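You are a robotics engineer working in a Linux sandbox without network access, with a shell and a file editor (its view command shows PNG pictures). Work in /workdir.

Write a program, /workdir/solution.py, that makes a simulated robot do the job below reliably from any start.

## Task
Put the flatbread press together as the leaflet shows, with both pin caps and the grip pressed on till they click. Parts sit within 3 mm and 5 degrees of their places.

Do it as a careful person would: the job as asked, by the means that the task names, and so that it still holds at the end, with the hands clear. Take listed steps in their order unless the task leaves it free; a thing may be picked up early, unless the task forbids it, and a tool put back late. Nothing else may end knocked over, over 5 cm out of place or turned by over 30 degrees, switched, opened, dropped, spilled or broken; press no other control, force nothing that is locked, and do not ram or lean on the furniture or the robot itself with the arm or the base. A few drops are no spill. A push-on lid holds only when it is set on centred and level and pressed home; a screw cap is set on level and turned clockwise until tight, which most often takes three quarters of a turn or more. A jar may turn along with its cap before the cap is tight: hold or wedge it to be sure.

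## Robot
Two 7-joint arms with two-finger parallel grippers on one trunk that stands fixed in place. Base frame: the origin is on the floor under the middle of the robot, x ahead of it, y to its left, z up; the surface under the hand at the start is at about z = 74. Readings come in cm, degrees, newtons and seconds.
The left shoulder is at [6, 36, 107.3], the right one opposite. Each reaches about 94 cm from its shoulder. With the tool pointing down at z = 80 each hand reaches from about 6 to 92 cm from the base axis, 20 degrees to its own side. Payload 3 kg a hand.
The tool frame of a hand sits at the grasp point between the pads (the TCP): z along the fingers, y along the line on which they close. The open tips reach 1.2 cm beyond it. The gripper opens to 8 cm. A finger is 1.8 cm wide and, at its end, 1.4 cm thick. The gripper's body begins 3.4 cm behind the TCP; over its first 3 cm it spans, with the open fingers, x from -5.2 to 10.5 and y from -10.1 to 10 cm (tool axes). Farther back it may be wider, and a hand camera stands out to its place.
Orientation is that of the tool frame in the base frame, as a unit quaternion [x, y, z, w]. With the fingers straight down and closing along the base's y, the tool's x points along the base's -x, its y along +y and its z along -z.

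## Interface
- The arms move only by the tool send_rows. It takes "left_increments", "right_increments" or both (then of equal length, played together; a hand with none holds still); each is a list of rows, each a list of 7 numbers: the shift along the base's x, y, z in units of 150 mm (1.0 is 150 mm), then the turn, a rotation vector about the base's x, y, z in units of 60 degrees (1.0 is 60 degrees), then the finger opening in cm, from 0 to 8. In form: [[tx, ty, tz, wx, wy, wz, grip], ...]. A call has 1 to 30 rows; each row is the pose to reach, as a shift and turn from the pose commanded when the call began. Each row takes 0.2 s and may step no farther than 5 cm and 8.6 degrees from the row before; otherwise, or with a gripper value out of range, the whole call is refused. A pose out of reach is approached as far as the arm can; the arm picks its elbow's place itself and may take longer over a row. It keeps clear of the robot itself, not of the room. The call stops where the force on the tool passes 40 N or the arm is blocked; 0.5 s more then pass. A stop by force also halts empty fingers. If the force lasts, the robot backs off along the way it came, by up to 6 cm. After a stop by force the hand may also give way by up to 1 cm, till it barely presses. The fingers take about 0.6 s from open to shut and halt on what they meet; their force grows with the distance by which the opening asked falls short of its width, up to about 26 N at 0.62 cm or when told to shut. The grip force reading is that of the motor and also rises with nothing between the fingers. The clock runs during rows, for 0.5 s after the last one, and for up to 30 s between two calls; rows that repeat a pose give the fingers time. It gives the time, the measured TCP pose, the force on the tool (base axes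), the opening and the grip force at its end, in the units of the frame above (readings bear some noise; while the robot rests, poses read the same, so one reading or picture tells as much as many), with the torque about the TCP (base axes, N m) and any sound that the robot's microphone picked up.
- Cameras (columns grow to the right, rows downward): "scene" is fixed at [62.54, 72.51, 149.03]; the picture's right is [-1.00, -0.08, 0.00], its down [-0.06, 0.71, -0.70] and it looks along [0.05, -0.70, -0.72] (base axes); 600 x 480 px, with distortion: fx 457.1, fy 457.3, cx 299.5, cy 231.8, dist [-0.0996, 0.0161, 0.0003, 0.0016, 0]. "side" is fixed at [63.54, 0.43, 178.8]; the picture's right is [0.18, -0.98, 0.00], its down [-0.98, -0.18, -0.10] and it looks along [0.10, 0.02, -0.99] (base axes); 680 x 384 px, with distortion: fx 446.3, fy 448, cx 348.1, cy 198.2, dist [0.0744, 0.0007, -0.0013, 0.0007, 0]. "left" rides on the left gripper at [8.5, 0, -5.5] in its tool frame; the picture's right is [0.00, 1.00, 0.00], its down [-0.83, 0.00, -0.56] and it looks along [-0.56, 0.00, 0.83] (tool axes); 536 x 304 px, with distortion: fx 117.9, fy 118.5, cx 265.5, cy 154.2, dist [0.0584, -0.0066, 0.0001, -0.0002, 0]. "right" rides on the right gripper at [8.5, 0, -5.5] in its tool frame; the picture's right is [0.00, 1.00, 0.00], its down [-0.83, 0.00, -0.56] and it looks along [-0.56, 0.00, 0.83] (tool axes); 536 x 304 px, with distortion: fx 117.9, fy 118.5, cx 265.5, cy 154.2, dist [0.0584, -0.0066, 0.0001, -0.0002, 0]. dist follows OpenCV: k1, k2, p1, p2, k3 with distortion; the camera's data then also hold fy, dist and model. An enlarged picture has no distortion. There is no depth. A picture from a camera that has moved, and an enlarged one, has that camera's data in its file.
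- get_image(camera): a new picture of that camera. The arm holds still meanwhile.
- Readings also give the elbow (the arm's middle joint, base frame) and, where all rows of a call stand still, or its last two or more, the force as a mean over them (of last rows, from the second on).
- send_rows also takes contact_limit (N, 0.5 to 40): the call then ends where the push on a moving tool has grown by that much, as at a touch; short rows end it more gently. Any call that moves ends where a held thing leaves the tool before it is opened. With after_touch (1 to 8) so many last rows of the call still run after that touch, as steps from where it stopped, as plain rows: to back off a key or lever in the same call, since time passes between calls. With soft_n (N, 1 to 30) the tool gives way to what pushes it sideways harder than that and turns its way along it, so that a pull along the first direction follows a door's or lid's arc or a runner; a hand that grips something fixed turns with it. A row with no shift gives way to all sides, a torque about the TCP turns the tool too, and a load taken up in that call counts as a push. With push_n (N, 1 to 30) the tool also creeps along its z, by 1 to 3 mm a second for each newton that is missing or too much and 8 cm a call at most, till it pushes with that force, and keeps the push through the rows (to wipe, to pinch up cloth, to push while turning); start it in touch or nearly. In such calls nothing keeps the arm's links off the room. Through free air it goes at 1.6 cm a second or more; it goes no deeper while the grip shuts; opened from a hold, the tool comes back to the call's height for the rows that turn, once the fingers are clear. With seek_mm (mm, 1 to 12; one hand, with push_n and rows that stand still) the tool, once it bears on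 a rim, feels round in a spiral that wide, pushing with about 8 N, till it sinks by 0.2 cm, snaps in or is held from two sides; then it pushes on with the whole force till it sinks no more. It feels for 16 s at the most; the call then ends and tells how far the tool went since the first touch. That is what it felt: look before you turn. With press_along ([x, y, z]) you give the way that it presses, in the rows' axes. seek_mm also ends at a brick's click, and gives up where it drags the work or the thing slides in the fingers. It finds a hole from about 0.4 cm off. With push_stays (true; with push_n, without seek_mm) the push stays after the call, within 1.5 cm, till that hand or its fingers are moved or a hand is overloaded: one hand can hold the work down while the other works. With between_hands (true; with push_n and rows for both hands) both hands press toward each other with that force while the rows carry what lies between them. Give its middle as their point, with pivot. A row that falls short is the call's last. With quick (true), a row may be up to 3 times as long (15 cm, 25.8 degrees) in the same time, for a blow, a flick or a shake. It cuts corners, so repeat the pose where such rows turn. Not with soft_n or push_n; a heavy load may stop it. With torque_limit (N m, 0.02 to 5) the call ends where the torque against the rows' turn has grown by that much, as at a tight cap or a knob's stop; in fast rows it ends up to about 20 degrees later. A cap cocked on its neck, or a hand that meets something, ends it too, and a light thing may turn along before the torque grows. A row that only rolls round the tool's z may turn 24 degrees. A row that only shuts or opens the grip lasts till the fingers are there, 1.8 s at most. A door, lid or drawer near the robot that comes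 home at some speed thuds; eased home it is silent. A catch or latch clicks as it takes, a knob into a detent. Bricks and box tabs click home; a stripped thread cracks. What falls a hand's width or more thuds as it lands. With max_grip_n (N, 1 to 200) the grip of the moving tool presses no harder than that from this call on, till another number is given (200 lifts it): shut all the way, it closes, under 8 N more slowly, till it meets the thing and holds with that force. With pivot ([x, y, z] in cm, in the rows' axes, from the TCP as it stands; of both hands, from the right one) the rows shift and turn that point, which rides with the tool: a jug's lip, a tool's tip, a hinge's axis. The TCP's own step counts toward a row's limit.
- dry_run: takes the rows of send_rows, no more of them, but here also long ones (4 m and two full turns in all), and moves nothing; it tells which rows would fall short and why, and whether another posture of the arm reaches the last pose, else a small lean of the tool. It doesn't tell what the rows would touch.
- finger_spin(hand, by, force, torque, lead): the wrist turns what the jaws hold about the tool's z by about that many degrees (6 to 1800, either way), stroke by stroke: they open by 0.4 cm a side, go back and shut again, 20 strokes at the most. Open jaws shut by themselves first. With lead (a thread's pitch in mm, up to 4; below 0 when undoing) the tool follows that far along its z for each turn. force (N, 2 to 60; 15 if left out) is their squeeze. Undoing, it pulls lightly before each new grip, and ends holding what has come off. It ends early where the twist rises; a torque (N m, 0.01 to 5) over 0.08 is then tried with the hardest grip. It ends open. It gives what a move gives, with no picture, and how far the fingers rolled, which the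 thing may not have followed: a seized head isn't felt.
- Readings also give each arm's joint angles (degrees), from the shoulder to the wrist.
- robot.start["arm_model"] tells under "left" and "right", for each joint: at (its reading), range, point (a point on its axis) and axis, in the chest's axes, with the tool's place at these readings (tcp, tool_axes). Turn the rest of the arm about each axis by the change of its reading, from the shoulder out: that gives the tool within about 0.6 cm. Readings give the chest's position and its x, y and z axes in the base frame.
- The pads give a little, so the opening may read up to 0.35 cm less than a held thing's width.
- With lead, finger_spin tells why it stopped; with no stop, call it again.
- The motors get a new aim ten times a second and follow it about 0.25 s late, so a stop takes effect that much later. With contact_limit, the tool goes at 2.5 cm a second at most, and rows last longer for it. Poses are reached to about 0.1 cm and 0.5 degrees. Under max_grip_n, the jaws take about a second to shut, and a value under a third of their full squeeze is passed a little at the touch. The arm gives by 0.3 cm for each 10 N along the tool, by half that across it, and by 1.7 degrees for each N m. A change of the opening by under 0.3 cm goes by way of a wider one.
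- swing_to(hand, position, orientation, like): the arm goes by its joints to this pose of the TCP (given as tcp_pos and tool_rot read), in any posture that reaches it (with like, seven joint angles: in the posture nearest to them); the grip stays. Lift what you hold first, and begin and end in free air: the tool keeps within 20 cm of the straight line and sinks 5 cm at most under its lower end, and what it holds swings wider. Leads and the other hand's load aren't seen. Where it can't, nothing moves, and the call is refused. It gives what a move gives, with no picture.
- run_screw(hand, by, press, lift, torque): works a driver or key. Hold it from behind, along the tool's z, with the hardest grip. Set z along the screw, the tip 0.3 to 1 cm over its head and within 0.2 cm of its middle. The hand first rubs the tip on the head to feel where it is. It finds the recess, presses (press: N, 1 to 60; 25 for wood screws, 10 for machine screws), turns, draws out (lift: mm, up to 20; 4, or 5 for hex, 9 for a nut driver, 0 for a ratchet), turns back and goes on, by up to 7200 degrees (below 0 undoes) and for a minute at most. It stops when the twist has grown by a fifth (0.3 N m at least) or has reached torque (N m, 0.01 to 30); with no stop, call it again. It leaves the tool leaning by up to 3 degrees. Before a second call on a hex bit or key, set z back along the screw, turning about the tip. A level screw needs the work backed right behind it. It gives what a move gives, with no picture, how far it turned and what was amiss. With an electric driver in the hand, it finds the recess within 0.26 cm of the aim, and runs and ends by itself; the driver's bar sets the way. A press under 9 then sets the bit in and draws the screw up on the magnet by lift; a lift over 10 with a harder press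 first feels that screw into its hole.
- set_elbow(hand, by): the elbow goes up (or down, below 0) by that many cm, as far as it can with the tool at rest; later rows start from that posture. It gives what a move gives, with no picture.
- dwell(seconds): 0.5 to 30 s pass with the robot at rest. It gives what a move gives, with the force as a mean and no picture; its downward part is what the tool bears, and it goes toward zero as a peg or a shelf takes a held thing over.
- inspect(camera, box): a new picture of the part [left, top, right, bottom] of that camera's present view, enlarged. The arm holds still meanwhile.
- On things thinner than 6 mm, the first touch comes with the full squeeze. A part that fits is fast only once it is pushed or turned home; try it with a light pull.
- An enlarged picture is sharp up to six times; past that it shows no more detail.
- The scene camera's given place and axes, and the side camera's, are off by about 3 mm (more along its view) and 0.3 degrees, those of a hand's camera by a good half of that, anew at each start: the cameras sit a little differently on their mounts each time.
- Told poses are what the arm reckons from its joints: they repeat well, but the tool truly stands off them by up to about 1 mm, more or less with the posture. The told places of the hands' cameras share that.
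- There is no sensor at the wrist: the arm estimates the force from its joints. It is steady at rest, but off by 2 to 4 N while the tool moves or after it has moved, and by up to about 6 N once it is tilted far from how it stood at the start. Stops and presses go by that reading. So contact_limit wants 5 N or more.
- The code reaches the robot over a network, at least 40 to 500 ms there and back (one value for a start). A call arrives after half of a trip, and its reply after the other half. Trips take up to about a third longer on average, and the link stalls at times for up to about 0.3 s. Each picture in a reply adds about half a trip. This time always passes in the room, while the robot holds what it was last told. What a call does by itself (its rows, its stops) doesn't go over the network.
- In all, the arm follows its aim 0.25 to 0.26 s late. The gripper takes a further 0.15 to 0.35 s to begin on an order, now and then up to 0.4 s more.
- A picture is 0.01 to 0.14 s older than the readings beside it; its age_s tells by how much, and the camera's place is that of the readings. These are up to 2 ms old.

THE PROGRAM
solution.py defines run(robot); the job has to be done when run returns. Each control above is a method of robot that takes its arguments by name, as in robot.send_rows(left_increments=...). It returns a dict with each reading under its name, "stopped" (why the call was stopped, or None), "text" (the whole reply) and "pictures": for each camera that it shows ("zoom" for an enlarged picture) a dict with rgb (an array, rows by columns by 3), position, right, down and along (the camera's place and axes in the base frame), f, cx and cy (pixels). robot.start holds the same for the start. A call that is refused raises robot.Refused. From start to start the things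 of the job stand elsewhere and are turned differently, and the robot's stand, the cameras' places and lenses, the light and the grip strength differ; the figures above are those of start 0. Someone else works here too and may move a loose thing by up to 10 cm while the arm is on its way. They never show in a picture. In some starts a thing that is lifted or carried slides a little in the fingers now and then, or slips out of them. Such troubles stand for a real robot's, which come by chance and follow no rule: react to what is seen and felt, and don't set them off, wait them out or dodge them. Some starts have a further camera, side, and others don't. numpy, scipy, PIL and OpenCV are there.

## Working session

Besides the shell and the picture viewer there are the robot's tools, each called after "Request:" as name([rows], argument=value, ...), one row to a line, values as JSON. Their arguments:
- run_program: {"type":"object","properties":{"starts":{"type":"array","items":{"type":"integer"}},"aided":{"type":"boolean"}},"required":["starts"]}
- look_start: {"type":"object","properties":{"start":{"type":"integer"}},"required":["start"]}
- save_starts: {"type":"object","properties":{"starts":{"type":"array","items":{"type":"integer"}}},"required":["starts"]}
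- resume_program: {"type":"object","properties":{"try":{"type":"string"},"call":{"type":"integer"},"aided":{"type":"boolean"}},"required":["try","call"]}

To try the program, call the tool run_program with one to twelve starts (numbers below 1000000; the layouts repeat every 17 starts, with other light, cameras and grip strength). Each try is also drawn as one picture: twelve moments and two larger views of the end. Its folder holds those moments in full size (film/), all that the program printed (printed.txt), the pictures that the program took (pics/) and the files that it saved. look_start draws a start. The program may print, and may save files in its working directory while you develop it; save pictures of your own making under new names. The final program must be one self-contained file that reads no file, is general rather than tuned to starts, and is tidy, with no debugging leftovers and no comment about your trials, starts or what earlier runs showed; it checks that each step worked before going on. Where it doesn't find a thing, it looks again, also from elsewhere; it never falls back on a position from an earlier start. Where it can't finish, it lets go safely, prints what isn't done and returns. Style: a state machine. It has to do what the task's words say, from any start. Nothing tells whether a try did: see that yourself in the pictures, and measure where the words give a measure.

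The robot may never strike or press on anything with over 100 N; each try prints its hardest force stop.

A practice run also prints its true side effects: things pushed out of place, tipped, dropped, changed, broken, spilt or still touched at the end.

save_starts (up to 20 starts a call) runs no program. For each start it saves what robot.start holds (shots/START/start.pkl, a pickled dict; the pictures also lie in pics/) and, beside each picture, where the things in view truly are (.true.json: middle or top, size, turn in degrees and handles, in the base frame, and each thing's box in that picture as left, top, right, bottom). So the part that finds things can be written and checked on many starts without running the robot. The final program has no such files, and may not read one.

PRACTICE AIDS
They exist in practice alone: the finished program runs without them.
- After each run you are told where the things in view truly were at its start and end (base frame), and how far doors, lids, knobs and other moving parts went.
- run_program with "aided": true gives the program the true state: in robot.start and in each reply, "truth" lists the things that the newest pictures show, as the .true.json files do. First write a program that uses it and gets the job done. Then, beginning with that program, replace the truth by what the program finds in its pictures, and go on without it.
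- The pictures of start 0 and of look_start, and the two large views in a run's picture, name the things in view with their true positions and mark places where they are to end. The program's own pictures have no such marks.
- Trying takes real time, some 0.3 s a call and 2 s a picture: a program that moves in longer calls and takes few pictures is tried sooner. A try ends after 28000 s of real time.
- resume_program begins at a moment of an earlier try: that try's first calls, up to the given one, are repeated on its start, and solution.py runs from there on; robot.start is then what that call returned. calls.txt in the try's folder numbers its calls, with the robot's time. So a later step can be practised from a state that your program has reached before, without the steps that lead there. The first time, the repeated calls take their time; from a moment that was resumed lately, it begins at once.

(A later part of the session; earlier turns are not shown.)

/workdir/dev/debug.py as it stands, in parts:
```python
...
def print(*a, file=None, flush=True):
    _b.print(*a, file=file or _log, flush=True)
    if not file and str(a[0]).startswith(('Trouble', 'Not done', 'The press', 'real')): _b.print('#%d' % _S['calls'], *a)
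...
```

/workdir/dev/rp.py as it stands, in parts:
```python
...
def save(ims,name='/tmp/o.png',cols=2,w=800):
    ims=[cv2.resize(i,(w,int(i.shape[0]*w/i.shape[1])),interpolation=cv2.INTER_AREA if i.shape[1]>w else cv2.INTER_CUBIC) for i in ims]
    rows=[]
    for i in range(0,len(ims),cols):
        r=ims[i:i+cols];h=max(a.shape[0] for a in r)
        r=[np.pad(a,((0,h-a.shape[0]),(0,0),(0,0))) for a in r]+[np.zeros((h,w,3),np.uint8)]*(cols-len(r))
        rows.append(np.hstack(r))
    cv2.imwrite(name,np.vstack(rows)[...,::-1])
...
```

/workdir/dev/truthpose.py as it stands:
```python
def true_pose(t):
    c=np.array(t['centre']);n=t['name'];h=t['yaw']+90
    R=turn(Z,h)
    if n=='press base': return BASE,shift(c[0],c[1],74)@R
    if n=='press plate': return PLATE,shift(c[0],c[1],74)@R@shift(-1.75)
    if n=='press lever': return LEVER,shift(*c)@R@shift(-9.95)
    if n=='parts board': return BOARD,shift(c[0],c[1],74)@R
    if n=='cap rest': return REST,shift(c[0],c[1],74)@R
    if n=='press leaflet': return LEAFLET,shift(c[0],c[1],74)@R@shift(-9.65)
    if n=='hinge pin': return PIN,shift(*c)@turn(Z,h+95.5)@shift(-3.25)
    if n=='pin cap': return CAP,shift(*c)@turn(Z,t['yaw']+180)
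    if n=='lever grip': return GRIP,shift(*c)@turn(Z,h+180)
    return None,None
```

View /workdir/runs/035_start109/film.png

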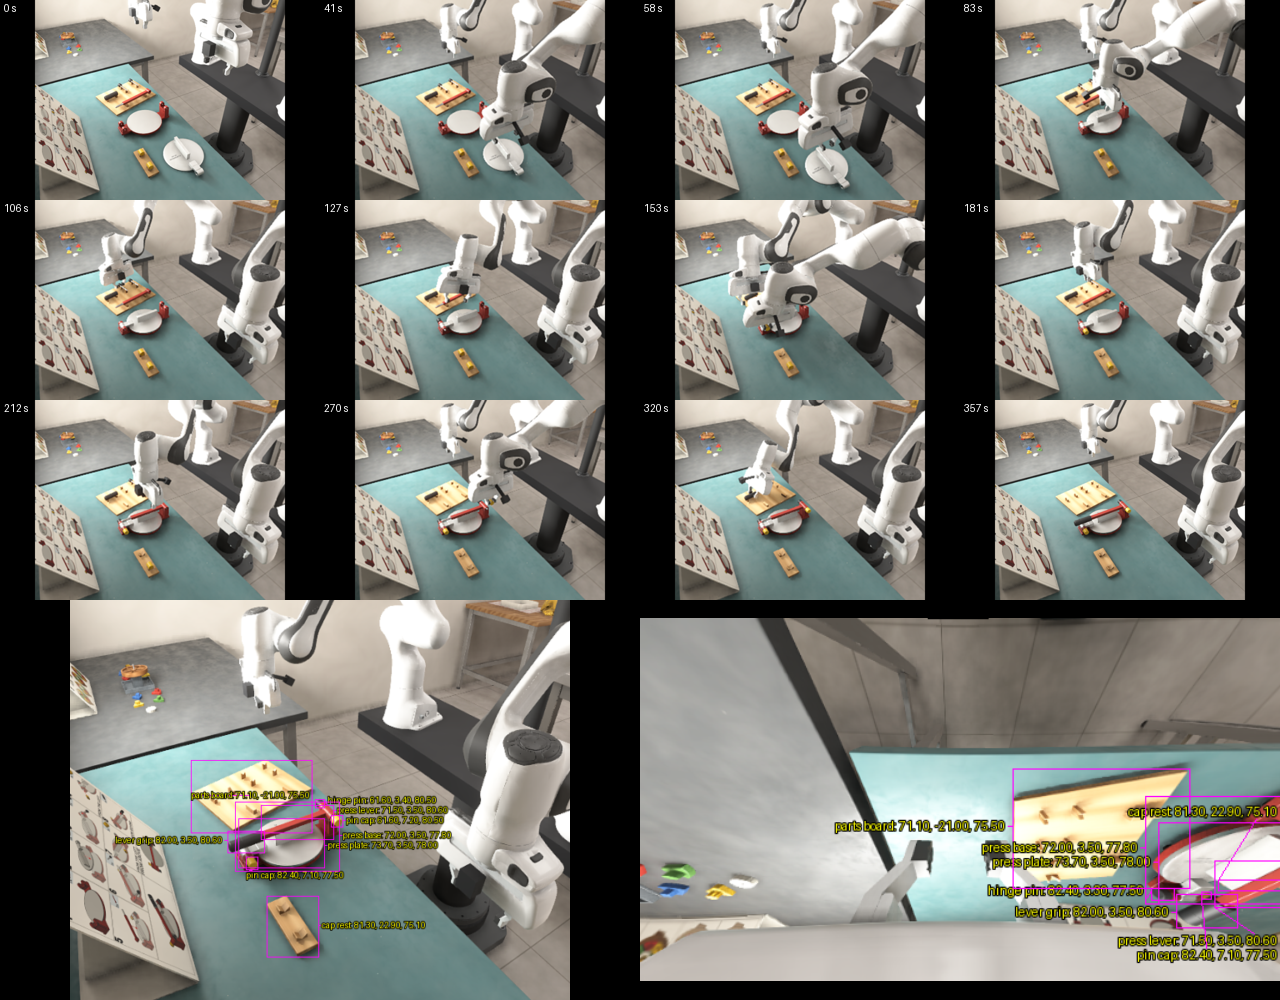

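```bash
cd /workdir && grep -n "on its way down" -B70 -A30 solution.py | head -220; ls runs/035_start109/pics | head -30
```

```text
1188-        leaflet = best_fit(seek([picture], LEAFLET, (), ()) for picture in far)
1189-        leaflets = [Thing(LEAFLET, leaflet.pose)] if leaflet.quality > GOOD_FIT else []
1190-        for picture in near:
1191-            picture.screens += solids_of(leaflets)
1192-        fitted = placed(solids_of(self.fitted), inverse(self.base.pose))
1193-        fit = seek(near, dataclasses.replace(BASE, solids=BASE.solids + fitted), (), ())
1194-        unmoved = fit.quality and apart(fit.pose, self.base.pose)[0] < 2
1195-        if fit.quality < (0.3 if unmoved else GOOD_FIT):
1196-            return False
1197-        self.move_press(fit.pose)
1198-        if self.arm.load:
1199-            return True
1200-        self.part, self.loose = None, leaflets
1201-        parts = sorted((step.kind for step in STEPS[len(self.fitted):]), key=lambda kind: kind is PIN)
1202-        for kind in (*parts, BOARD, REST):
1203-            fit = self.search(near, kind)
1204-            if fit.quality > GOOD_FIT:
1205-                self.loose.append(Thing(kind, self.under_parts(fit.pose) if kind is BOARD else fit.pose))
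1206-        return not parts or any(thing.kind is self.step.kind for thing in self.loose)
1207-
1208-    def under_parts(self, pose):
1209-        """The board's pose, turned the way round that puts its cradles under the parts."""
1210-        def gap(pose):
1211-            middles = apply(pose, [solid.pose[:3, 3] for solid in BOARD.solids[1:]])
1212-            return np.min([solid.distance(middles) for solid in self.others()], axis=0).clip(0, 3).sum()
1213-
1214-        return min(pose, pose @ turn(Z, 180), key=gap)
1215-
1216-    def choose(self):
1217-        """Picks out the part for the next step."""
1218-        if len(self.fitted) == len(STEPS):
1219-            return self.true_up
1220-        parts = [thing for thing in self.loose if thing.kind.name == self.step.kind.name]
1221-        if not parts:
1222-            return self.survey
1223-        for part in parts:
1224-            if part.kind.seam and part.pose[:3, 0] @ self.home()[:3, 0] < 0:
1225-                part.pose = part.pose @ turn(Z, 180)
1226-        plans = [(plan, part) for part in parts for plan in [self.plan_part(part, 0.8)] if plan]
1227-        if not plans:
1228-            raise Lost(f"no {self.step.kind.name} lies where a hand can take it")
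1229-        self.plan, self.part = min(plans, key=lambda entry: entry[0].cost)
1230-        return self.approach
1231-
1232-    def approach(self):
1233-        """Goes over the part and measures it from close by."""
1234-        for _ in range(2):
1235-            self.arm, hover = self.plan.arm, hovering(self.plan.tool)
1236-            self.send_away(self.other_arm(self.arm))
1237-            self.measure_part(self.two_views(hover, solids_of([self.part])))
1238-            if not self.part.kind.seam and self.shortfall() < 3.5:
1239-                return self.accept
1240-            self.plan = self.plan_part(self.part)
1241-            if not self.plan:
1242-                raise Trouble(f"the {self.part.kind.name} lies where no hand can take it")
1243-            if self.plan.arm is self.arm and apart(hover, hovering(self.plan.tool))[1] < 40:
1244-                break
1245-        return self.pick
1246-
1247-    def pick(self):
1248-        """Takes the part, a little higher each time the fingers also catch its cradle."""
1249-        arm = self.arm = self.plan.arm
1250-        tool, kind = self.plan.tool, self.part.kind
1251-        self.send_away(self.other_arm(arm))
1252-        self.travel(arm, hovering(tool))
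1253-        arm.set_fingers(kind.width + FINGER_ROOM)
1254-        arrived = arm.move(tool, 0.5, touch=8)
1255-        tips_reach_axis = arm.pose[2, 3] < (tool @ inverse(self.plan.grasp))[2, 3] + 1.25
1256-        if not arrived and not tips_reach_axis:
1257-            self.shunned.append(tool)
1258:            raise Trouble(f"the hand met something on its way down to the {kind.name}")
1259-        arm.set_fingers(0.0)
1260-        for _ in range(3):
1261-            if kind.width + 0.1 < arm.gap < kind.width + 0.6:
1262-                arm.set_fingers(kind.width + FINGER_ROOM)
1263-                arm.move(arm.aim @ shift(z=-0.12))
1264-                arm.set_fingers(0.0)
1265-        if abs(arm.gap - kind.width) > 0.15:
1266-            self.shunned.append(tool)
1267-            raise Trouble(f"the fingers closed to {arm.gap} cm, which is not the {kind.name}")
1268-        arm.load = Thing(kind, inverse(arm.aim) @ tool @ inverse(self.plan.grasp))
1269-        if self.shortfall() < kind.stroke and not self.pull_off():
1270-            return self.release
1271-        arm.move(raised(arm.aim, 3.5), 1.0)
1272-        self.misses = 0
1273-        return self.carry
1274-
1275-    def hand_over(self):
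1276-        """Passes a lever that was taken while it lay on its side to the other hand."""
1277-        giver, taker = self.arm, self.other_arm(self.arm)
1278-        way = easiest(giver, offering_ways(giver, inverse(giver.load.pose)))
1279-        if not way.poses:
1280-            return self.lay_down
1281-        self.travel(giver, way.poses[0])
1282-        self.look_at_load()
1283-        grasp = upright(4.5, 0, LEVER.depths[0])
1284-        tool = giver.pose @ giver.load.pose @ turn(X, 90 * giver.sign) @ grasp
1285-        self.travel(taker, tool @ shift(z=-10))
1286-        taker.set_fingers(LEVER.width + 2 * FINGER_ROOM)
1287-        if taker.move(tool, 0.5, touch=8):
1288-            taker.set_fingers(0.0)
1289-        if abs(taker.gap - LEVER.width) < 0.25:
1290-            self.arm, self.part.kind, taker.load = taker, LEVER, Thing(LEVER, inverse(grasp))
1291-            self.plan = Plan(0.0, taker, self.part.pose @ grasp, grasp)
1292-        spare = self.other_arm(self.arm)
1293-        spare.set_fingers(LEVER.width + 2 * FINGER_ROOM)
1294-        spare.move(spare.aim @ shift(z=-14))
1295-        if spare is taker:
1296-            raise Trouble("the other hand did not get hold of the lever")
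1297-        return self.carry
1298-
1299-    def carry(self):
1300-        """Brings the part over its place and measures the press from there."""
1301-        arm, kind = self.arm, self.part.kind
1302-        self.send_away(self.other_arm(arm))
1303-        found = self.look_at_load()
1304-        if kind is TOPPLED_LEVER:
1305-            return self.hand_over
1306-        self.way = easiest(arm, fitting_ways(kind, inverse(arm.load.pose), self.home()), kind.width, self.others())
1307-        if not found or not self.way.poses:
1308-            return self.lay_down
1309-        views = []
1310-        for x, y, z in kind.lookouts:
1311-            lookouts = (shift(x - back, y * arm.sign, z) @ self.way.poses[0] for back in range(0, 10, 2))
1312-            self.travel(arm, min(lookouts, key=lambda pose: arm.strain(pose) == math.inf))
1313-            views.append(self.look_past_load(around(solids_of([self.base]), 0.5)))
1314-        self.measure_press(views)
1315-        if kind is GRIP:
1316-            self.measure_hinged(views, LEVER)
1317-        self.aim_anew()
1318-        self.travel(arm, raised(self.way.poses[0], 4))
1319-        return self.brace if kind is CAP else self.line_up
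1320-
1321-    def lay_down(self):
1322-        """Lays the part on the table, to take it again in a better way."""
1323-        arm, kind = self.arm, self.part.kind
1324-        way = easiest(arm, laying_ways(kind, inverse(arm.load.pose), self.relay_spots()), kind.width, self.others())
1325-        tool = way.poses[0] if way.poses else self.plan.tool
1326-        self.travel(arm, raised(tool, 3))
1327-        arm.move(raised(tool, -0.05), 0.3, touch=7)
1328-        self.part.pose = arm.pose @ arm.load.pose
1329-        self.draw_back(arm)
1330-        self.relays += 1
1331-        self.plan = self.plan_part(self.part, 0.2)
1332-        if self.relays > 3 or not self.plan:
1333-            raise Lost(f"no grasp was found in which the {kind.name} can be fitted")
1334-        return self.approach
1335-
1336-    def brace(self):
1337-        """Pushes the pin home with the other hand's shut fingers, which stay against its head."""
1338-        helper, pin = self.other_arm(self.arm), self.fitted_part(PIN)
1339-        home = self.base.pose @ STEPS[len(self.fitted) - 1].home
1340-        hand = [solid for pose in (self.arm.aim, *self.way.poses) for solid in self.arm.solids(pose)]
1341-        way = easiest(helper, bracing_ways(home), 0.0, self.others(pin) + placed(PIN.solids, home) + hand)
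1342-        if not way.poses:
1343-            raise Trouble("the head of the pin is out of reach")
1344-        start, end = way.poses
1345-        self.travel(helper, raised(start, 7))
1346-        helper.set_fingers(0.0)
1347-        if not helper.move(start, 0.5, touch=8):
1348:            raise Trouble("the hand met something on its way down behind the pin")
1349-        self.idle_forces[helper] = helper.force
1350-        helper.move(frame(0.35 * home[:3, 0]) @ end, 0.25, touch=9)
1351-        if (end[:3, 3] - helper.pose[:3, 3]) @ home[:3, 0] > 0.3:
1352-            raise Trouble("the pin does not go home")
1353-        pin.pose = home
1354-        return self.line_up
1355-
1356-    def line_up(self):
1357-        """Measures the held part and its place in one picture and sets the one before the other."""
1358-        arm, kind = self.arm, self.part.kind
1359-        if self.misses == len(SIDESTEPS):
1360-            raise Trouble(f"the {kind.name} does not go into its place")
1361-        arm.move(raised(self.way.poses[0], 2.0 if kind.stroke else 0.0), 1.5)
1362-        joint = kind.solids[-1 if kind.stroke else 1]
1363-        for _ in range(4):
1364-            picture = self.look_past_load(around([joint.at(self.home())], 3))
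1365-            self.measure_press([picture], 0.15)
1366-            self.aim_anew()
1367-            aside = (inverse(self.home()) @ arm.pose @ arm.load.pose @ joint.pose)[1, 3]
1368-            distance, angle = apart(arm.pose, self.way.poses[0])
1369-            close = distance < 0.25 and angle < 1
1370-            if kind.stroke or (close and abs(aside) < 0.04):
1371-                break
1372-            arm.move(frame(-aside * self.home()[:3, 1]) @ arm.aim if close else self.way.poses[0])
1373-        return self.slide_on if kind.stroke else self.seat
1374-
1375-    def seat(self):
1376-        """Lowers the plate or the lever, swaying a little where its hinge enters the fork."""
1377-        arm, across, down = self.arm, self.home()[:3, 1], self.way.poses[-1]
1378-        sways = SIDESTEPS[self.misses][1] / 2 + 0.12 * np.sin(np.arange(17) * np.pi / 4)
000_left.json
000_left.png
000_right.json
000_right.png
000_scene.json
000_scene.png
000_side.json
000_side.png
002_left.json
002_left.png
004_right.json
004_right.png
006_zoom.json
006_zoom.png
007_zoom.json
007_zoom.png
010_zoom.json
010_zoom.png
011_zoom.json
011_zoom.png
013_zoom.json
013_zoom.png
014_zoom.json
014_zoom.png
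016_zoom.json
016_zoom.png
017_zoom.json
017_zoom.png
021_zoom.json
021_zoom.png
```

```bash
cd /workdir && python3 -c "
from PIL import Image
import glob
fs=['runs/035_start109/film/01_41s.png','runs/035_start109/film/02_58s.png']
ims=[Image.open(f).convert('RGB') for f in fs]
z=sorted(glob.glob('runs/035_start109/pics/0[23]*_zoom.png'))
print(z)
zs=[Image.open(f).convert('RGB') for f in z[:4]]
zs=[i.resize((300,int(300*i.height/i.width))) for i in zs]
W=1200;H=ims[0].height+max(i.height for i in zs)
o=Image.new('RGB',(W,H))
for k,i in enumerate(ims): o.paste(i,(600*k,0))
for k,i in enumerate(zs): o.paste(i,(300*k,ims[0].height))
o.save('/tmp/s109.png')
"
```

```text
['runs/035_start109/pics/021_zoom.png', 'runs/035_start109/pics/023_zoom.png', 'runs/035_start109/pics/036_zoom.png', 'runs/035_start109/pics/038_zoom.png']
```

View /tmp/s109.png

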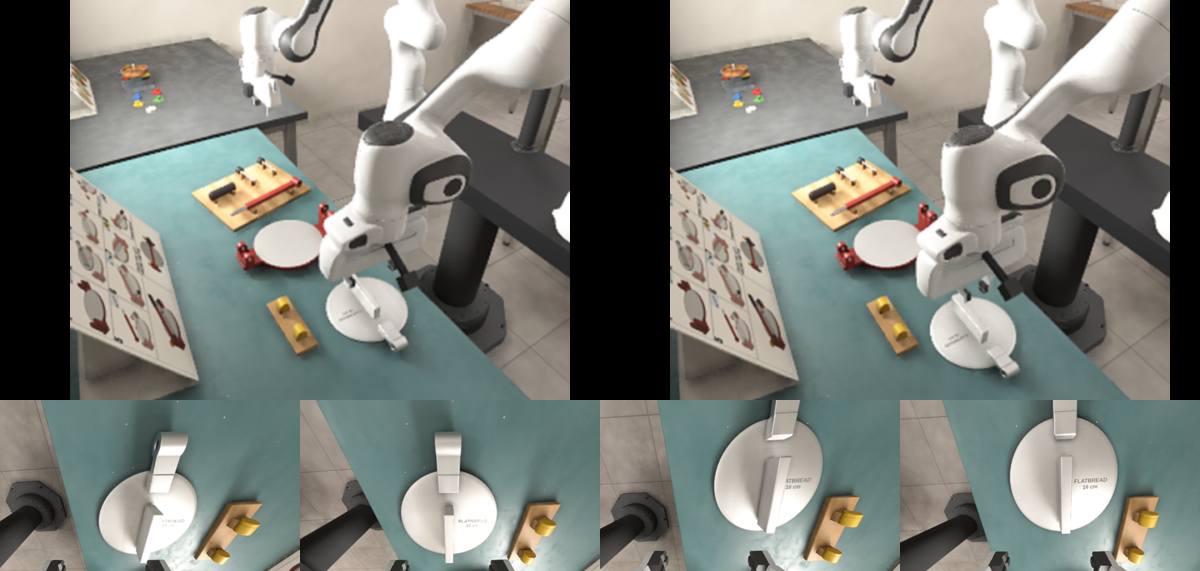

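Request:
run_program(starts=[112,113,114,115,116])

```text
start 112: the program ran to its end; ended at 257 s after 157 calls; force stops 0; side effects: none; picture: runs/036_start112/film.png
truly, at the start (base frame, cm): press plate middle [67.6, 39.0, 76.0], turned 71.0 degrees; press lever middle [74.5, -5.6, 77.0], turned -90.0 degrees; hinge pin middle [72.5, -17.6, 77.0], turned -96.0 degrees; hinge pin middle [65.0, -17.5, 77.0], turned -96.0 degrees; pin cap middle [85.4, 33.2, 76.6], turned 87.0 degrees; pin cap middle [85.8, 40.2, 76.6], turned 87.0 degrees; lever grip middle [81.8, -15.6, 77.0], turned -90.0 degrees; press base middle [72.0, 13.5, 77.8], turned -90.0 degrees; parts board middle [74.3, -13.1, 75.5], turned -90.0 degrees; cap rest middle [85.6, 36.7, 75.1], turned -93.0 degrees
truly, at the end (base frame, cm): press plate middle [73.8, 13.6, 78.0], turned -90.0 degrees; press lever middle [74.5, -5.6, 77.0], turned -90.0 degrees; hinge pin middle [72.5, -17.6, 77.0], turned -1.0 degrees; hinge pin middle [82.4, 12.6, 77.6], turned -89.0 degrees; pin cap middle [85.4, 33.2, 76.6], turned 175.0 degrees; pin cap middle [85.8, 40.2, 76.6], turned 176.0 degrees; lever grip middle [81.8, -15.6, 77.0], turned -90.0 degrees; cap rest middle [85.6, 36.7, 75.1], turned -93.0 degrees; press base middle [72.0, 13.5, 77.8], turned -90.0 degrees; parts board middle [74.3, -13.0, 75.5], turned -90.0 degrees
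The plate is in place.
The plate's pin is in place.
Trouble: the head of the pin is out of reach.
Trouble: the head of the pin is out of reach.
Trouble: the head of the pin is out of reach.
Trouble: the head of the pin is out of reach.
Trouble: the head of the pin is out of reach.
Trouble: the head of the pin is out of reach.
Trouble: the head of the pin is out of reach.
Trouble: the head of the pin is out of reach.
Trouble: the head of the pin is out of reach.
Trouble: the head of the pin is out of reach.
Not done: plate's pin cap, lever, lever's pin, lever's pin cap, grip.

start 113: the program ran to its end; ended at 351 s after 230 calls; force stops 0; side effects: none; picture: runs/036_start113/film.png
truly, at the start (base frame, cm): press plate middle [67.2, 26.3, 76.0], turned -45.0 degrees; press lever middle [71.0, -23.0, 77.0], turned -94.0 degrees; hinge pin middle [68.2, -34.9, 77.0], turned -99.0 degrees; hinge pin middle [60.7, -34.4, 77.0], turned -99.0 degrees; pin cap middle [84.6, 20.4, 76.6], turned 93.0 degrees; pin cap middle [84.3, 27.4, 76.6], turned 93.0 degrees; lever grip middle [77.6, -33.5, 77.0], turned -94.0 degrees; parts board middle [70.3, -30.5, 75.5], turned -94.0 degrees; press base middle [72.0, -1.5, 77.8], turned -90.0 degrees
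truly, at the end (base frame, cm): press plate middle [73.7, -1.5, 78.0], turned -90.0 degrees; press lever middle [71.5, -1.4, 80.6], turned -89.0 degrees; hinge pin middle [61.6, -1.7, 80.5], turned -1.0 degrees; hinge pin middle [82.4, -1.7, 77.5], turned -180.0 degrees; pin cap middle [61.6, 2.1, 80.5], turned 0.0 degrees; pin cap middle [82.4, 2.1, 77.5], turned -180.0 degrees; lever grip middle [82.0, -1.3, 80.6], turned -90.0 degrees; parts board middle [70.3, -30.3, 75.5], turned -94.0 degrees; cap rest middle [84.5, 23.9, 75.1], turned -88.0 degrees
The plate is in place.
The plate's pin is in place.
The plate's pin cap is in place.
The lever is in place.
The lever's pin is in place.
The lever's pin cap is in place.
The grip is in place.
The press is put together.

start 114: the program ran to its end; ended at 413 s after 259 calls; force stops 0; side effects: none; picture: runs/036_start114/film.png
truly, at the start (base frame, cm): press plate middle [67.0, 25.9, 76.0], turned -158.0 degrees; press lever middle [79.0, -16.6, 77.0], turned -103.0 degrees; hinge pin middle [74.4, -27.9, 77.0], turned -109.0 degrees; hinge pin middle [67.1, -26.2, 77.0], turned -109.0 degrees; pin cap middle [84.6, 17.3, 76.6], turned 103.0 degrees; pin cap middle [83.1, 24.1, 76.6], turned 103.0 degrees; lever grip middle [83.9, -28.0, 77.0], turned -103.0 degrees; cap rest middle [83.9, 20.7, 75.1], turned -77.0 degrees; press base middle [72.0, 3.5, 77.8], turned -90.0 degrees; parts board middle [77.1, -23.9, 75.5], turned -103.0 degrees
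truly, at the end (base frame, cm): press plate middle [73.8, 3.4, 78.0], turned -90.0 degrees; press lever middle [71.5, 3.5, 80.6], turned -90.0 degrees; hinge pin middle [82.4, 3.3, 77.5], turned -180.0 degrees; hinge pin middle [61.6, 3.3, 80.5], turned -2.0 degrees; pin cap middle [61.6, 7.1, 80.5], turned 0.0 degrees; pin cap middle [82.4, 7.1, 77.6], turned 180.0 degrees; lever grip middle [82.0, 3.6, 80.6], turned -90.0 degrees; parts board middle [77.1, -23.9, 75.5], turned -103.0 degrees; cap rest middle [83.9, 20.7, 75.1], turned -77.0 degrees; press base middle [72.0, 3.5, 77.8], turned -90.0 degrees
The plate is in place.
The plate's pin is in place.
The plate's pin cap is in place.
The lever is in place.
The lever's pin is in place.
The lever's pin cap is in place.
The grip is in place.
The press is put together.

start 115: the program ran to its end; ended at 404 s after 253 calls; force stops 0; side effects: none; picture: runs/036_start115/film.png
truly, at the start (base frame, cm): press plate middle [68.4, 36.4, 76.0], turned 162.0 degrees; press lever middle [72.6, -16.9, 77.0], turned -69.0 degrees; hinge pin middle [75.0, -28.8, 77.0], turned -75.0 degrees; hinge pin middle [68.0, -31.5, 77.0], turned -75.0 degrees; pin cap middle [83.1, 22.7, 76.6], turned 83.0 degrees; pin cap middle [83.9, 29.6, 76.6], turned 83.0 degrees; lever grip middle [82.9, -23.7, 77.0], turned -69.0 degrees; parts board middle [75.0, -24.0, 75.5], turned -69.0 degrees; press base middle [72.0, 3.5, 77.8], turned -90.0 degrees; cap rest middle [83.5, 26.1, 75.1], turned -97.0 degrees
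truly, at the end (base frame, cm): press plate middle [73.8, 3.5, 78.0], turned -90.0 degrees; press lever middle [71.5, 3.5, 80.6], turned -90.0 degrees; hinge pin middle [82.4, 3.3, 77.5], turned 180.0 degrees; hinge pin middle [61.6, 3.3, 80.5], turned -1.0 degrees; pin cap middle [61.6, 7.1, 80.5], turned 0.0 degrees; pin cap middle [82.4, 7.1, 77.5], turned 180.0 degrees; lever grip middle [82.0, 3.5, 80.6], turned -90.0 degrees; parts board middle [75.0, -24.0, 75.5], turned -70.0 degrees; cap rest middle [83.3, 26.1, 75.1], turned -99.0 degrees; press base middle [72.0, 3.5, 77.8], turned -90.0 degrees
The plate is in place.
The plate's pin is in place.
The plate's pin cap is in place.
The lever is in place.
The lever's pin is in place.
The lever's pin cap is in place.
The grip is in place.
The press is put together.

start 116: the program ran to its end; ended at 392 s after 236 calls; force stops 0; side effects: none; picture: runs/036_start116/film.png
truly, at the start (base frame, cm): press plate middle [68.8, 33.3, 76.0], turned -170.0 degrees; press lever middle [75.2, -15.8, 77.0], turned -64.0 degrees; hinge pin middle [78.7, -27.5, 77.0], turned -69.0 degrees; hinge pin middle [72.0, -30.8, 77.0], turned -69.0 degrees; pin cap middle [83.4, 26.3, 76.6], turned 64.0 degrees; pin cap middle [86.5, 32.6, 76.6], turned 64.0 degrees; lever grip middle [86.1, -21.5, 77.0], turned -64.0 degrees; press base middle [72.0, 3.5, 77.8], turned -90.0 degrees; cap rest middle [84.9, 29.4, 75.1], turned -116.0 degrees
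truly, at the end (base frame, cm): press plate middle [73.8, 3.5, 78.0], turned -90.0 degrees; press lever middle [71.5, 3.6, 80.6], turned -90.0 degrees; hinge pin middle [61.6, 3.3, 80.5], turned -1.0 degrees; hinge pin middle [82.4, 3.3, 77.5], turned -180.0 degrees; pin cap middle [82.4, 7.1, 77.5], turned 180.0 degrees; pin cap middle [61.6, 7.1, 80.5], turned 0.0 degrees; lever grip middle [82.0, 3.6, 80.6], turned -90.0 degrees; parts board middle [78.3, -22.6, 75.5], turned -64.0 degrees; cap rest middle [85.0, 29.4, 75.1], turned -118.0 degrees; press base middle [72.0, 3.5, 77.8], turned -90.0 degrees
The plate is in place.
The plate's pin is in place.
The plate's pin cap is in place.
The lever is in place.
The lever's pin is in place.
The lever's pin cap is in place.
The grip is in place.
The press is put together.
```

View /workdir/runs/036_start112/film.png

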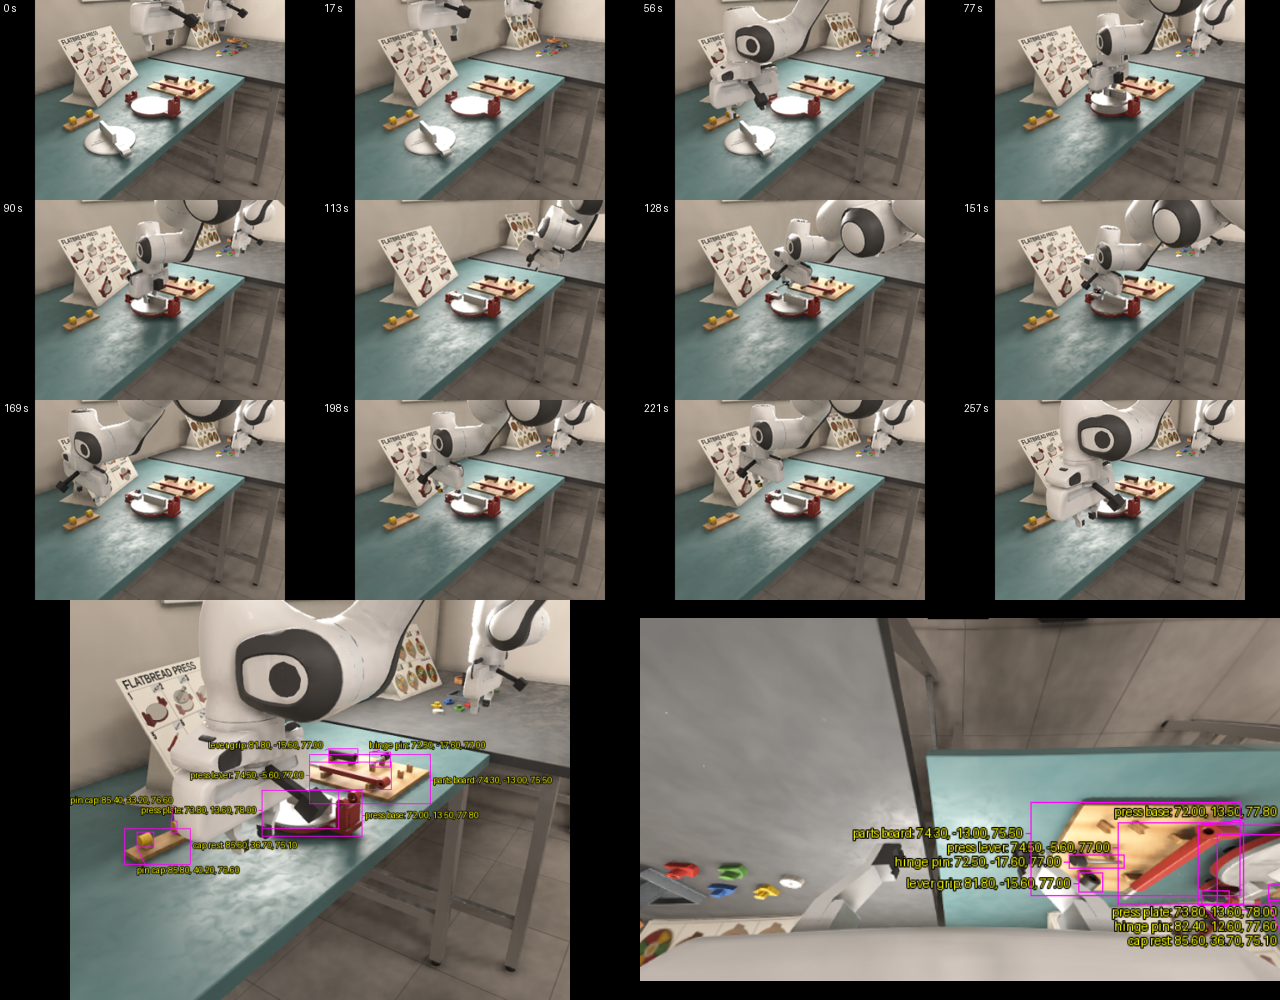

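```bash
cd /workdir && ls . dev src 2>/dev/null; cat dev/build.py; wc -l src/*
```

```text
.:
bak
dev
pics
runs
shots
solution.py
src
start0

dev:
base.py
brief.py
build.py
bundle.py
colstat.py
debug.py
drops.py
ed.py
exp2.py
exp3.py
fing.py
fing2.py
layouts.pkl
layouts.py
lg.sh
load.py
mech.py
mont.py
moved.py
ortho.py
ortho2.py
pk.py
refit.py
rp.py
show.py
slides.py
snap.py
stats.py
summ.py
t_cal.py
t_dims.py
t_find.py
t_meas.py
t_plan.py
t_rec.py
t_true.py
truthpose.py
wire.py

src:
_head.py
a_geom.py
b_models.py
c_vision.py
d_arm.py
e_plan.py
f_job.py
import glob,sys
parts=[open(f).read().rstrip('\n') for f in sorted(glob.glob('/workdir/src/*.py'))]
s='\n\n\n'.join(parts)+'\n'
if 'final' not in sys.argv:
    s+='_TRUTH_SRC=%r\n'%open('/workdir/dev/truthpose.py').read()+open('/workdir/dev/debug.py').read()
    for f in sys.argv[1:]: s+=('RESUME=%r\n'%('/workdir/'+f) if f.endswith('.pkl') else open(f).read())
open('/workdir/solution.py','w').write(s);compile(s,'solution.py','exec');print(len(s.split('\n')),'lines')
   16 src/_head.py
  162 src/a_geom.py
  119 src/b_models.py
  310 src/c_vision.py
  124 src/d_arm.py
  156 src/e_plan.py
  615 src/f_job.py
 1502 total
```

```bash
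cd /workdir && sed -n 1,330p solution.py
```

```text
"""Assembles the flatbread press in the leaflet's order: plate, pin, cap, lever, pin, cap, grip.

The things are modelled as boxes and rods. Their outlines are fitted to the pictures of the hand
cameras, and the same models serve to choose grasps and to keep the hands clear. The class Assembly
is the state machine that does the job. Lengths are in cm, angles in degrees, poses 4 x 4 matrices.
"""

import collections
import dataclasses
import functools
import itertools
import math

import cv2
import numpy as np
from scipy.spatial.transform import Rotation


# ---------------------------------------------------------------- geometry

X, Y, Z = np.eye(3)


def frame(origin=(0, 0, 0), axes=None):
    pose = np.eye(4)
    pose[:3, 3] = origin
    if axes is not None:
        pose[:3, :3] = axes
    return pose


def shift(x=0.0, y=0.0, z=0.0):
    return frame((x, y, z))


def turn(axis, degrees):
    return frame(axes=cv2.Rodrigues(np.asarray(axis, float) * math.radians(degrees))[0])


def inverse(pose):
    return frame(-pose[:3, :3].T @ pose[:3, 3], pose[:3, :3].T)


def apply(pose, points):
    return np.asarray(points, float) @ pose[:3, :3].T + pose[:3, 3]


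def unit(vector):
    return vector / np.maximum(np.linalg.norm(vector, axis=-1, keepdims=True), 1e-12)


def along(origin, direction):
    """The pose at origin whose x is the direction and whose y is level."""
    x = unit(np.asarray(direction, float))
    y = unit(np.cross(Z, x)) if abs(x[2]) < 0.999 else Y
    return frame(origin, np.column_stack([x, y, np.cross(x, y)]))


def heading(pose):
    return math.degrees(math.atan2(pose[1, 0], pose[0, 0]))


def difference(start, end):
    """The shift and the rotation vector (degrees, base axes) from one pose to another."""
    rotation = Rotation.from_matrix(end[:3, :3] @ start[:3, :3].T)
    return end[:3, 3] - start[:3, 3], rotation.as_rotvec(degrees=True)


def apart(start, end):
    """Distance and angle between two poses."""
    offset, rotation = difference(start, end)
    return np.linalg.norm(offset), np.linalg.norm(rotation)


def nudged(pose, offset, rotation=(0, 0, 0)):
    """The pose shifted, and turned about its own origin, in base axes."""
    return frame(pose[:3, 3] + offset, turn(rotation, 1)[:3, :3] @ pose[:3, :3])


class Solid:
    """A box, or a cylinder along its own x, with slightly rounded edges."""

    def __init__(self, pose, half, is_round, colour, bevel):
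        self.pose, self.half = pose, np.asarray(half, float)
        self.is_round, self.colour, self.bevel = is_round, colour, bevel

    def at(self, pose):
        return Solid(pose @ self.pose, self.half, self.is_round, self.colour, self.bevel)

    def outline(self, eye, spacing):
        """Points of the silhouette as seen from the eye, and their outward normals."""
        half = np.maximum(self.half - self.bevel, 1e-3)
        eye = apply(inverse(self.pose), eye)
        edges = self._round_edges if self.is_round else self._box_edges
        points, tangents = (np.concatenate(a) for a in zip(*edges(eye, half, spacing)))
        normals = unit(np.cross(tangents, points - eye))
        normals *= np.sign(np.sum(normals * points, axis=1))[:, None]
        return apply(self.pose, points + self.bevel * normals), normals @ self.pose[:3, :3].T

    @staticmethod
    def _line(middle, axis, half_length, spacing):
        count = int(2 * half_length / spacing + 0.5)
        steps = ((np.arange(count) + 0.5) / max(count, 1) * 2 - 1) * half_length
        return middle + np.outer(steps, axis), np.tile(axis, (count, 1))

    def _box_edges(self, eye, half, spacing):
        yield np.zeros((0, 3)), np.zeros((0, 3))
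        for i, a, b in itertools.product(range(3), (-1, 1), (-1, 1)):
            j, k = (i + 1) % 3, (i + 2) % 3
            if (a * eye[j] > half[j]) != (b * eye[k] > half[k]):
                middle = np.zeros(3)
                middle[j], middle[k] = a * half[j], b * half[k]
                yield self._line(middle, np.eye(3)[i], half[i], spacing)

    def _round_edges(self, eye, half, spacing):
        length, radius = half[:2]
        angles = np.linspace(0, 2 * np.pi, int(2 * np.pi * self.half[1] / spacing) + 4)[:-1]
        radial = np.outer(np.cos(angles), Y) + np.outer(np.sin(angles), Z)
        for end in (-1, 1):
            rim = radial[(radial @ eye > radius) != (end * eye[0] > length)]
            yield rim * radius + end * length * X, np.cross(X, rim)
        away = math.hypot(eye[1], eye[2])
        for side in (-1, 1) if away > radius else ():
            angle = math.atan2(eye[2], eye[1]) + side * math.acos(radius / away)
            middle = radius * (math.cos(angle) * Y + math.sin(angle) * Z)
            yield self._line(middle, X, length, spacing)

    def skin(self, spacing):
        """Points spread over the surface."""
        counts = np.ceil(2 * self.half / spacing).astype(int) + (2 if self.is_round else 1)
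        grid = np.stack(np.meshgrid(*(np.linspace(-1, 1, n) for n in counts)), -1).reshape(-1, 3)
        grid = grid[np.abs(grid).max(axis=1) > 0.999]
        if self.is_round:
            grid[:, 1:] = unit(grid[:, 1:]) * np.abs(grid[:, 1:]).max(axis=1, keepdims=True)
        return apply(self.pose, grid * self.half)

    def distance(self, points):
        """Signed distance of the points from the surface."""
        local = np.abs((points - self.pose[:3, 3]) @ self.pose[:3, :3])
        if self.is_round:
            local = np.stack([local[..., 0], np.hypot(local[..., 1], local[..., 2])], -1)
        over = local - self.half[:local.shape[-1]]
        return np.linalg.norm(np.maximum(over, 0), axis=-1) + np.minimum(over.max(axis=-1), 0)

    def hit(self, eye, rays):
        """How far along each unit ray it is met; infinite for a miss."""
        eye = apply(inverse(self.pose), eye)
        rays = rays @ self.pose[:3, :3] + 1e-12
        slabs = 1 if self.is_round else 3
        middle = -eye[:slabs] / rays[:, :slabs]
        reach = self.half[:slabs] / np.abs(rays[:, :slabs])
        near, far = (middle - reach).max(axis=1), (middle + reach).min(axis=1)
        if self.is_round:
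            square = np.sum(rays[:, 1:] ** 2, axis=1)
            middle = -(rays[:, 1:] @ eye[1:]) / square
            reach = middle ** 2 - (eye[1:] @ eye[1:] - self.half[1] ** 2) / square
            reach = np.sign(reach) * np.sqrt(np.abs(reach))
            near, far = np.maximum(near, middle - reach), np.minimum(far, middle + reach)
        return np.where((near < far) & (near > 0), near, np.inf)


def block(xs, ys, zs, colour="", bevel=0.08):
    spans = np.array([xs, ys, zs], float)
    return Solid(frame(spans.mean(axis=1)), np.ptp(spans, axis=1) / 2, False, colour, bevel)


def rod(start, end, radius, colour="", bevel=0.06):
    start, end = np.array(start, float), np.array(end, float)
    half = (np.linalg.norm(end - start) / 2, radius, radius)
    return Solid(along((start + end) / 2, end - start), half, True, colour, bevel)


def placed(solids, pose):
    return [solid.at(pose) for solid in solids]


def ray_depths(solids, eye, points):
    """For each solid, how far from the eye it is met on the way toward each point."""
    rays = unit(points - eye)
    return np.array([solid.hit(eye, rays) for solid in solids])


# ---------------------------------------------------------------- the things and the hand

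TABLE = 73.9
FAR_FORK, NEAR_FORK = shift(10.4, 0, 3.6), shift(-10.4, 0, 6.6)
DOWN = turn(Y, 180)


@dataclasses.dataclass(eq=False)
class Kind:
    """What a thing looks like and how it is handled. A push-on part goes on along its x."""

    name: str
    solids: list
    height: float                # of its origin over the table, as it may lie about
    key: tuple = (0, 0, 0)       # a point on the first solid, by which it is sought
    girth: float = 0.4           # how far that solid's colour reaches round the key
    turns: float = 180           # how far either way it may be turned from the base's x
    width: float = 0.0           # the opening that the fingers read when they hold it
    holds: tuple = ()            # the points by which it may be taken
    depths: tuple = (0.0,)       # how far beyond the TCP such a point may lie
    sides: tuple = (-1, 1)       # toward which of its ends the camera may be as it is fitted
    lookouts: tuple = ((0, 0, 6),)  # from where, off its place, the camera sees past it to the press
    stroke: float = 0.0          # how far it slides on; nothing for a hinged part
    seam: float = 0.0            # where the dark line near a sleeve's closed end is


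def fork(pose):
    x, z = pose[0, 3], pose[2, 3]
    return [block((x - 1.1, x + 1.1), (-2.55, 2.55), (1.8, z - 0.6), "red"),
            *(rod((x, s * 1.35, z), (x, s * 2.55, z), 1.1, "red") for s in (-1, 1))]


def cradle(x, y, half_x, half_y, top):
    return block((x - half_x, x + half_x), (y - half_y, y + half_y), (0.8, top))


BASE = Kind("base", [
    rod((0, 0, 1.8), (0, 0, 2), 7.9, "grey", 0.03), rod((0, 0, 0.9), (0, 0, 1.8), 8, "red"),
    block((-12, 12), (-2.5, 2.5), (0.9, 1.8), "red", 0.12), *fork(FAR_FORK), *fork(NEAR_FORK),
], height=0, key=(0, 0, 2), girth=6)
BOARD = Kind("parts board", [
    block((-12.75, 12.75), (-10.5, 10.5), (0, 0.8), "wood"),
    *(cradle(x, 7.5, 0.5, 1.6, 2.9) for x in (-7, 5)),
    *(cradle(x, -2.5, 0.4, 1.2, 2.4) for x in (4.8, 10.2)),
    *(cradle(x, y, 0.6, 0.4, 2.9) for x in (-9.25, -1.75) for y in (-6.3, -1.5)),
], height=0, key=(2, 2, 0.8), girth=0, turns=90)
REST = Kind("cap rest", [
    block((-2.2, 2.2), (-6.5, 6.5), (0, 0.8), "wood"),
    *(cradle(0, y, 1.2, 0.75, 1.95) for y in (-3.5, 3.5)),
], height=0, key=(0, 0, 0.8), girth=0.8)
LEAFLET = Kind("leaflet", [
    block((0, 0.3), (-21, 21), zs, colour).at(turn(Y, 32)) for zs, colour in (((0.3, 10), "paper"), ((10, 32), ""))
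], height=0, key=(0.6, 0, 1), girth=0, turns=50)
PLATE = Kind("plate", [
    rod((0, 0, 0), (0, 0, 0.6), 7.97, "grey", 0.1), rod((10.4, -1.28, 1.6), (10.4, 1.28, 1.6), 1.1, "grey"),
    block((5.5, 9.8), (-1.28, 1.28), (1.2, 2.3), "grey"), block((-6.6, 3.35), (-0.7, 0.7), (0.5, 4), "grey"),
], height=0, key=(0, 0, 0.6), girth=6, width=1.39, holds=((0.6, 0, 2.7),), sides=(1,), lookouts=((-4, 14, 2),))
LEVER = Kind("lever", [
    block((0.6, 16.55), (-0.77, 0.77), (-0.6, 0.6), "red", 0.12), rod((0, -1.3, 0), (0, 1.3, 0), 1.1, "red"),
    rod((16.55, 0, 0), (20.6, 0, 0), 0.5, "steel"), rod((20.6, 0, 0), (21, 0, 0), 0.3, "steel", 0.15),
], height=2.4, key=(8.5, 0, 0), width=1.58, holds=((8, 0, 0), (4.5, 0, 0), (11.5, 0, 0), (14, 0, 0)),
    depths=(0.7, 0.9), sides=(-1,), lookouts=((0, 12, 1),))
TOPPLED_LEVER = dataclasses.replace(LEVER, solids=placed(LEVER.solids, turn(X, 90)), height=1.1, width=1.18,
                                    holds=((12, 0, 0), (14, 0, 0), (8.5, 0, 0), (5, 0, 0)), depths=(0.5, 0.7, 0.9))
PIN = Kind("pin", [
    rod((-0.87, 0, 0), (0.75, 0, 0), 1, "black", 0.1), rod((0.75, 0, 0), (7.05, 0, 0), 0.38, "steel"),
    rod((7.05, 0, 0), (7.45, 0, 0), 0.2, "steel", 0.1),
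], height=2.4, width=1.86, holds=((0, 0, 0),), depths=(0.2, 0.45, 0.65, 0.85), stroke=6.5)
CAP = Kind("cap", [
    rod((-1, 0, 0), (1, 0, 0), 0.99, "yellow"),
], height=2.2, width=1.88, holds=((-0.2, 0, 0), (0.4, 0, 0), (-0.4, 0, 0)), depths=(0.95,), sides=(-1,),
    stroke=1.5, seam=-0.5)
GRIP = Kind("grip", [
    rod((-3.57, 0, 0), (3.6, 0, 0), 1.18, "black", 0.1), rod((-3.85, 0, 0), (-3.3, 0, 0), 1, "black", 0.15),
], height=2.4, width=2.3, holds=((0, 0, 0), (0.8, 0, 0)), depths=(0.2, 0.5, 0.8), stroke=4.5, seam=-1.15,
    lookouts=((-8, 8, 8), (-8, -8, 8)))

Step = collections.namedtuple("Step", "name kind home")
PIN_HOME, CAP_HOME = turn(Z, 90) @ shift(-3.45), turn(Z, -90) @ shift(-3.6)
GRIP_HOME = shift(20.15) @ turn(Z, 180)
STEPS = (
    Step("plate", PLATE, shift(z=2)),
    Step("plate's pin", PIN, FAR_FORK @ PIN_HOME),
    Step("plate's pin cap", CAP, FAR_FORK @ CAP_HOME),
    Step("lever", LEVER, NEAR_FORK),
    Step("lever's pin", PIN, NEAR_FORK @ PIN_HOME),
    Step("lever's pin cap", CAP, NEAR_FORK @ CAP_HOME),
    Step("grip", GRIP, NEAR_FORK @ GRIP_HOME),
)


@dataclasses.dataclass(eq=False)
class Thing:
    kind: Kind
    pose: np.ndarray


def solids_of(things):
    return [solid.at(thing.pose) for thing in things for solid in thing.kind.solids]


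@functools.lru_cache(maxsize=None)
def hand_solids(opening):
    """The two fingers, each in two pieces, and then the rest of a hand, in its tool frame."""
    half = opening / 2
    tips = [block((-0.9, 0.9), (s * half, s * (half + 1.4)), (-0.6, 1.2), "black") for s in (-1, 1)]
    shanks = [block((-0.9, 0.9), (-0.55, 0.55), (-3.2, 0)).at(shift(0, s * (half + 1.2), -0.4) @ turn(X, s * 20))
              for s in (-1, 1)]
    return [*tips, *shanks,
            block((-2, 2), (-10.1, 10.1), (-6.5, -3.4)), block((-2.8, 2.8), (-10.1, 10.1), (-11, -6.5)),
            block((-5.2, -2), (-1.5, 1.5), (-8, -4.4)), rod((9, 0, -6.8), (3, 0, -9.2), 0.9),
            block((-1.2, 1.2), (-1.2, 1.2), (-1.2, 1.2)).at(shift(9.25, 0, -6.5) @ turn(Y, -34)),
            rod((0, 0, -10.6), (0, 0, -26), 4.6)]


OPEN_PADS = [solid for s in (-1, 1) for solid in (
    block((0.85, 0.9), (s * 4.25, s * 4.92), (-0.5, 0.97), "black", 0.01),
    block((-0.9, 0.85), (s * 3.9, s * 4.8), (-0.9, 0.85)))]
MOUNT = shift(8.5, 0, -5.49) @ turn(Y, -34.216) @ turn(Z, 90)


# ---------------------------------------------------------------- pictures

def shades(rgb):
    """Redness, yellowness and log brightness of white-balanced pixels."""
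    r, g, b = np.moveaxis(rgb, -1, 0)
    return np.array([(r - g) / (r + g + 20), (g - b) / (g + b + 20), np.log((r + g + b) / 3 + 10)])


def ramp(value, zero, one):
    return np.clip((value - zero) / (one - zero), 0, 1)


def off_table(shade):
    """How unlike the teal table top a shade is."""
    return ramp(shade[0], -0.07, -0.025)


def colour_likeness(colour, shade):
    red, yellow, light = shade
    if colour == "red":
        return ramp(red - yellow, 0.04, 0.14)
    if colour == "yellow":
        return ramp(yellow, 0.16, 0.36)
    if colour == "black":
        return ramp(np.hypot(red, yellow), 0.2, 0.1) * ramp(light, 5.45, 5.1)
    return ramp(np.hypot(red, yellow), 0.36, 0.24)
```

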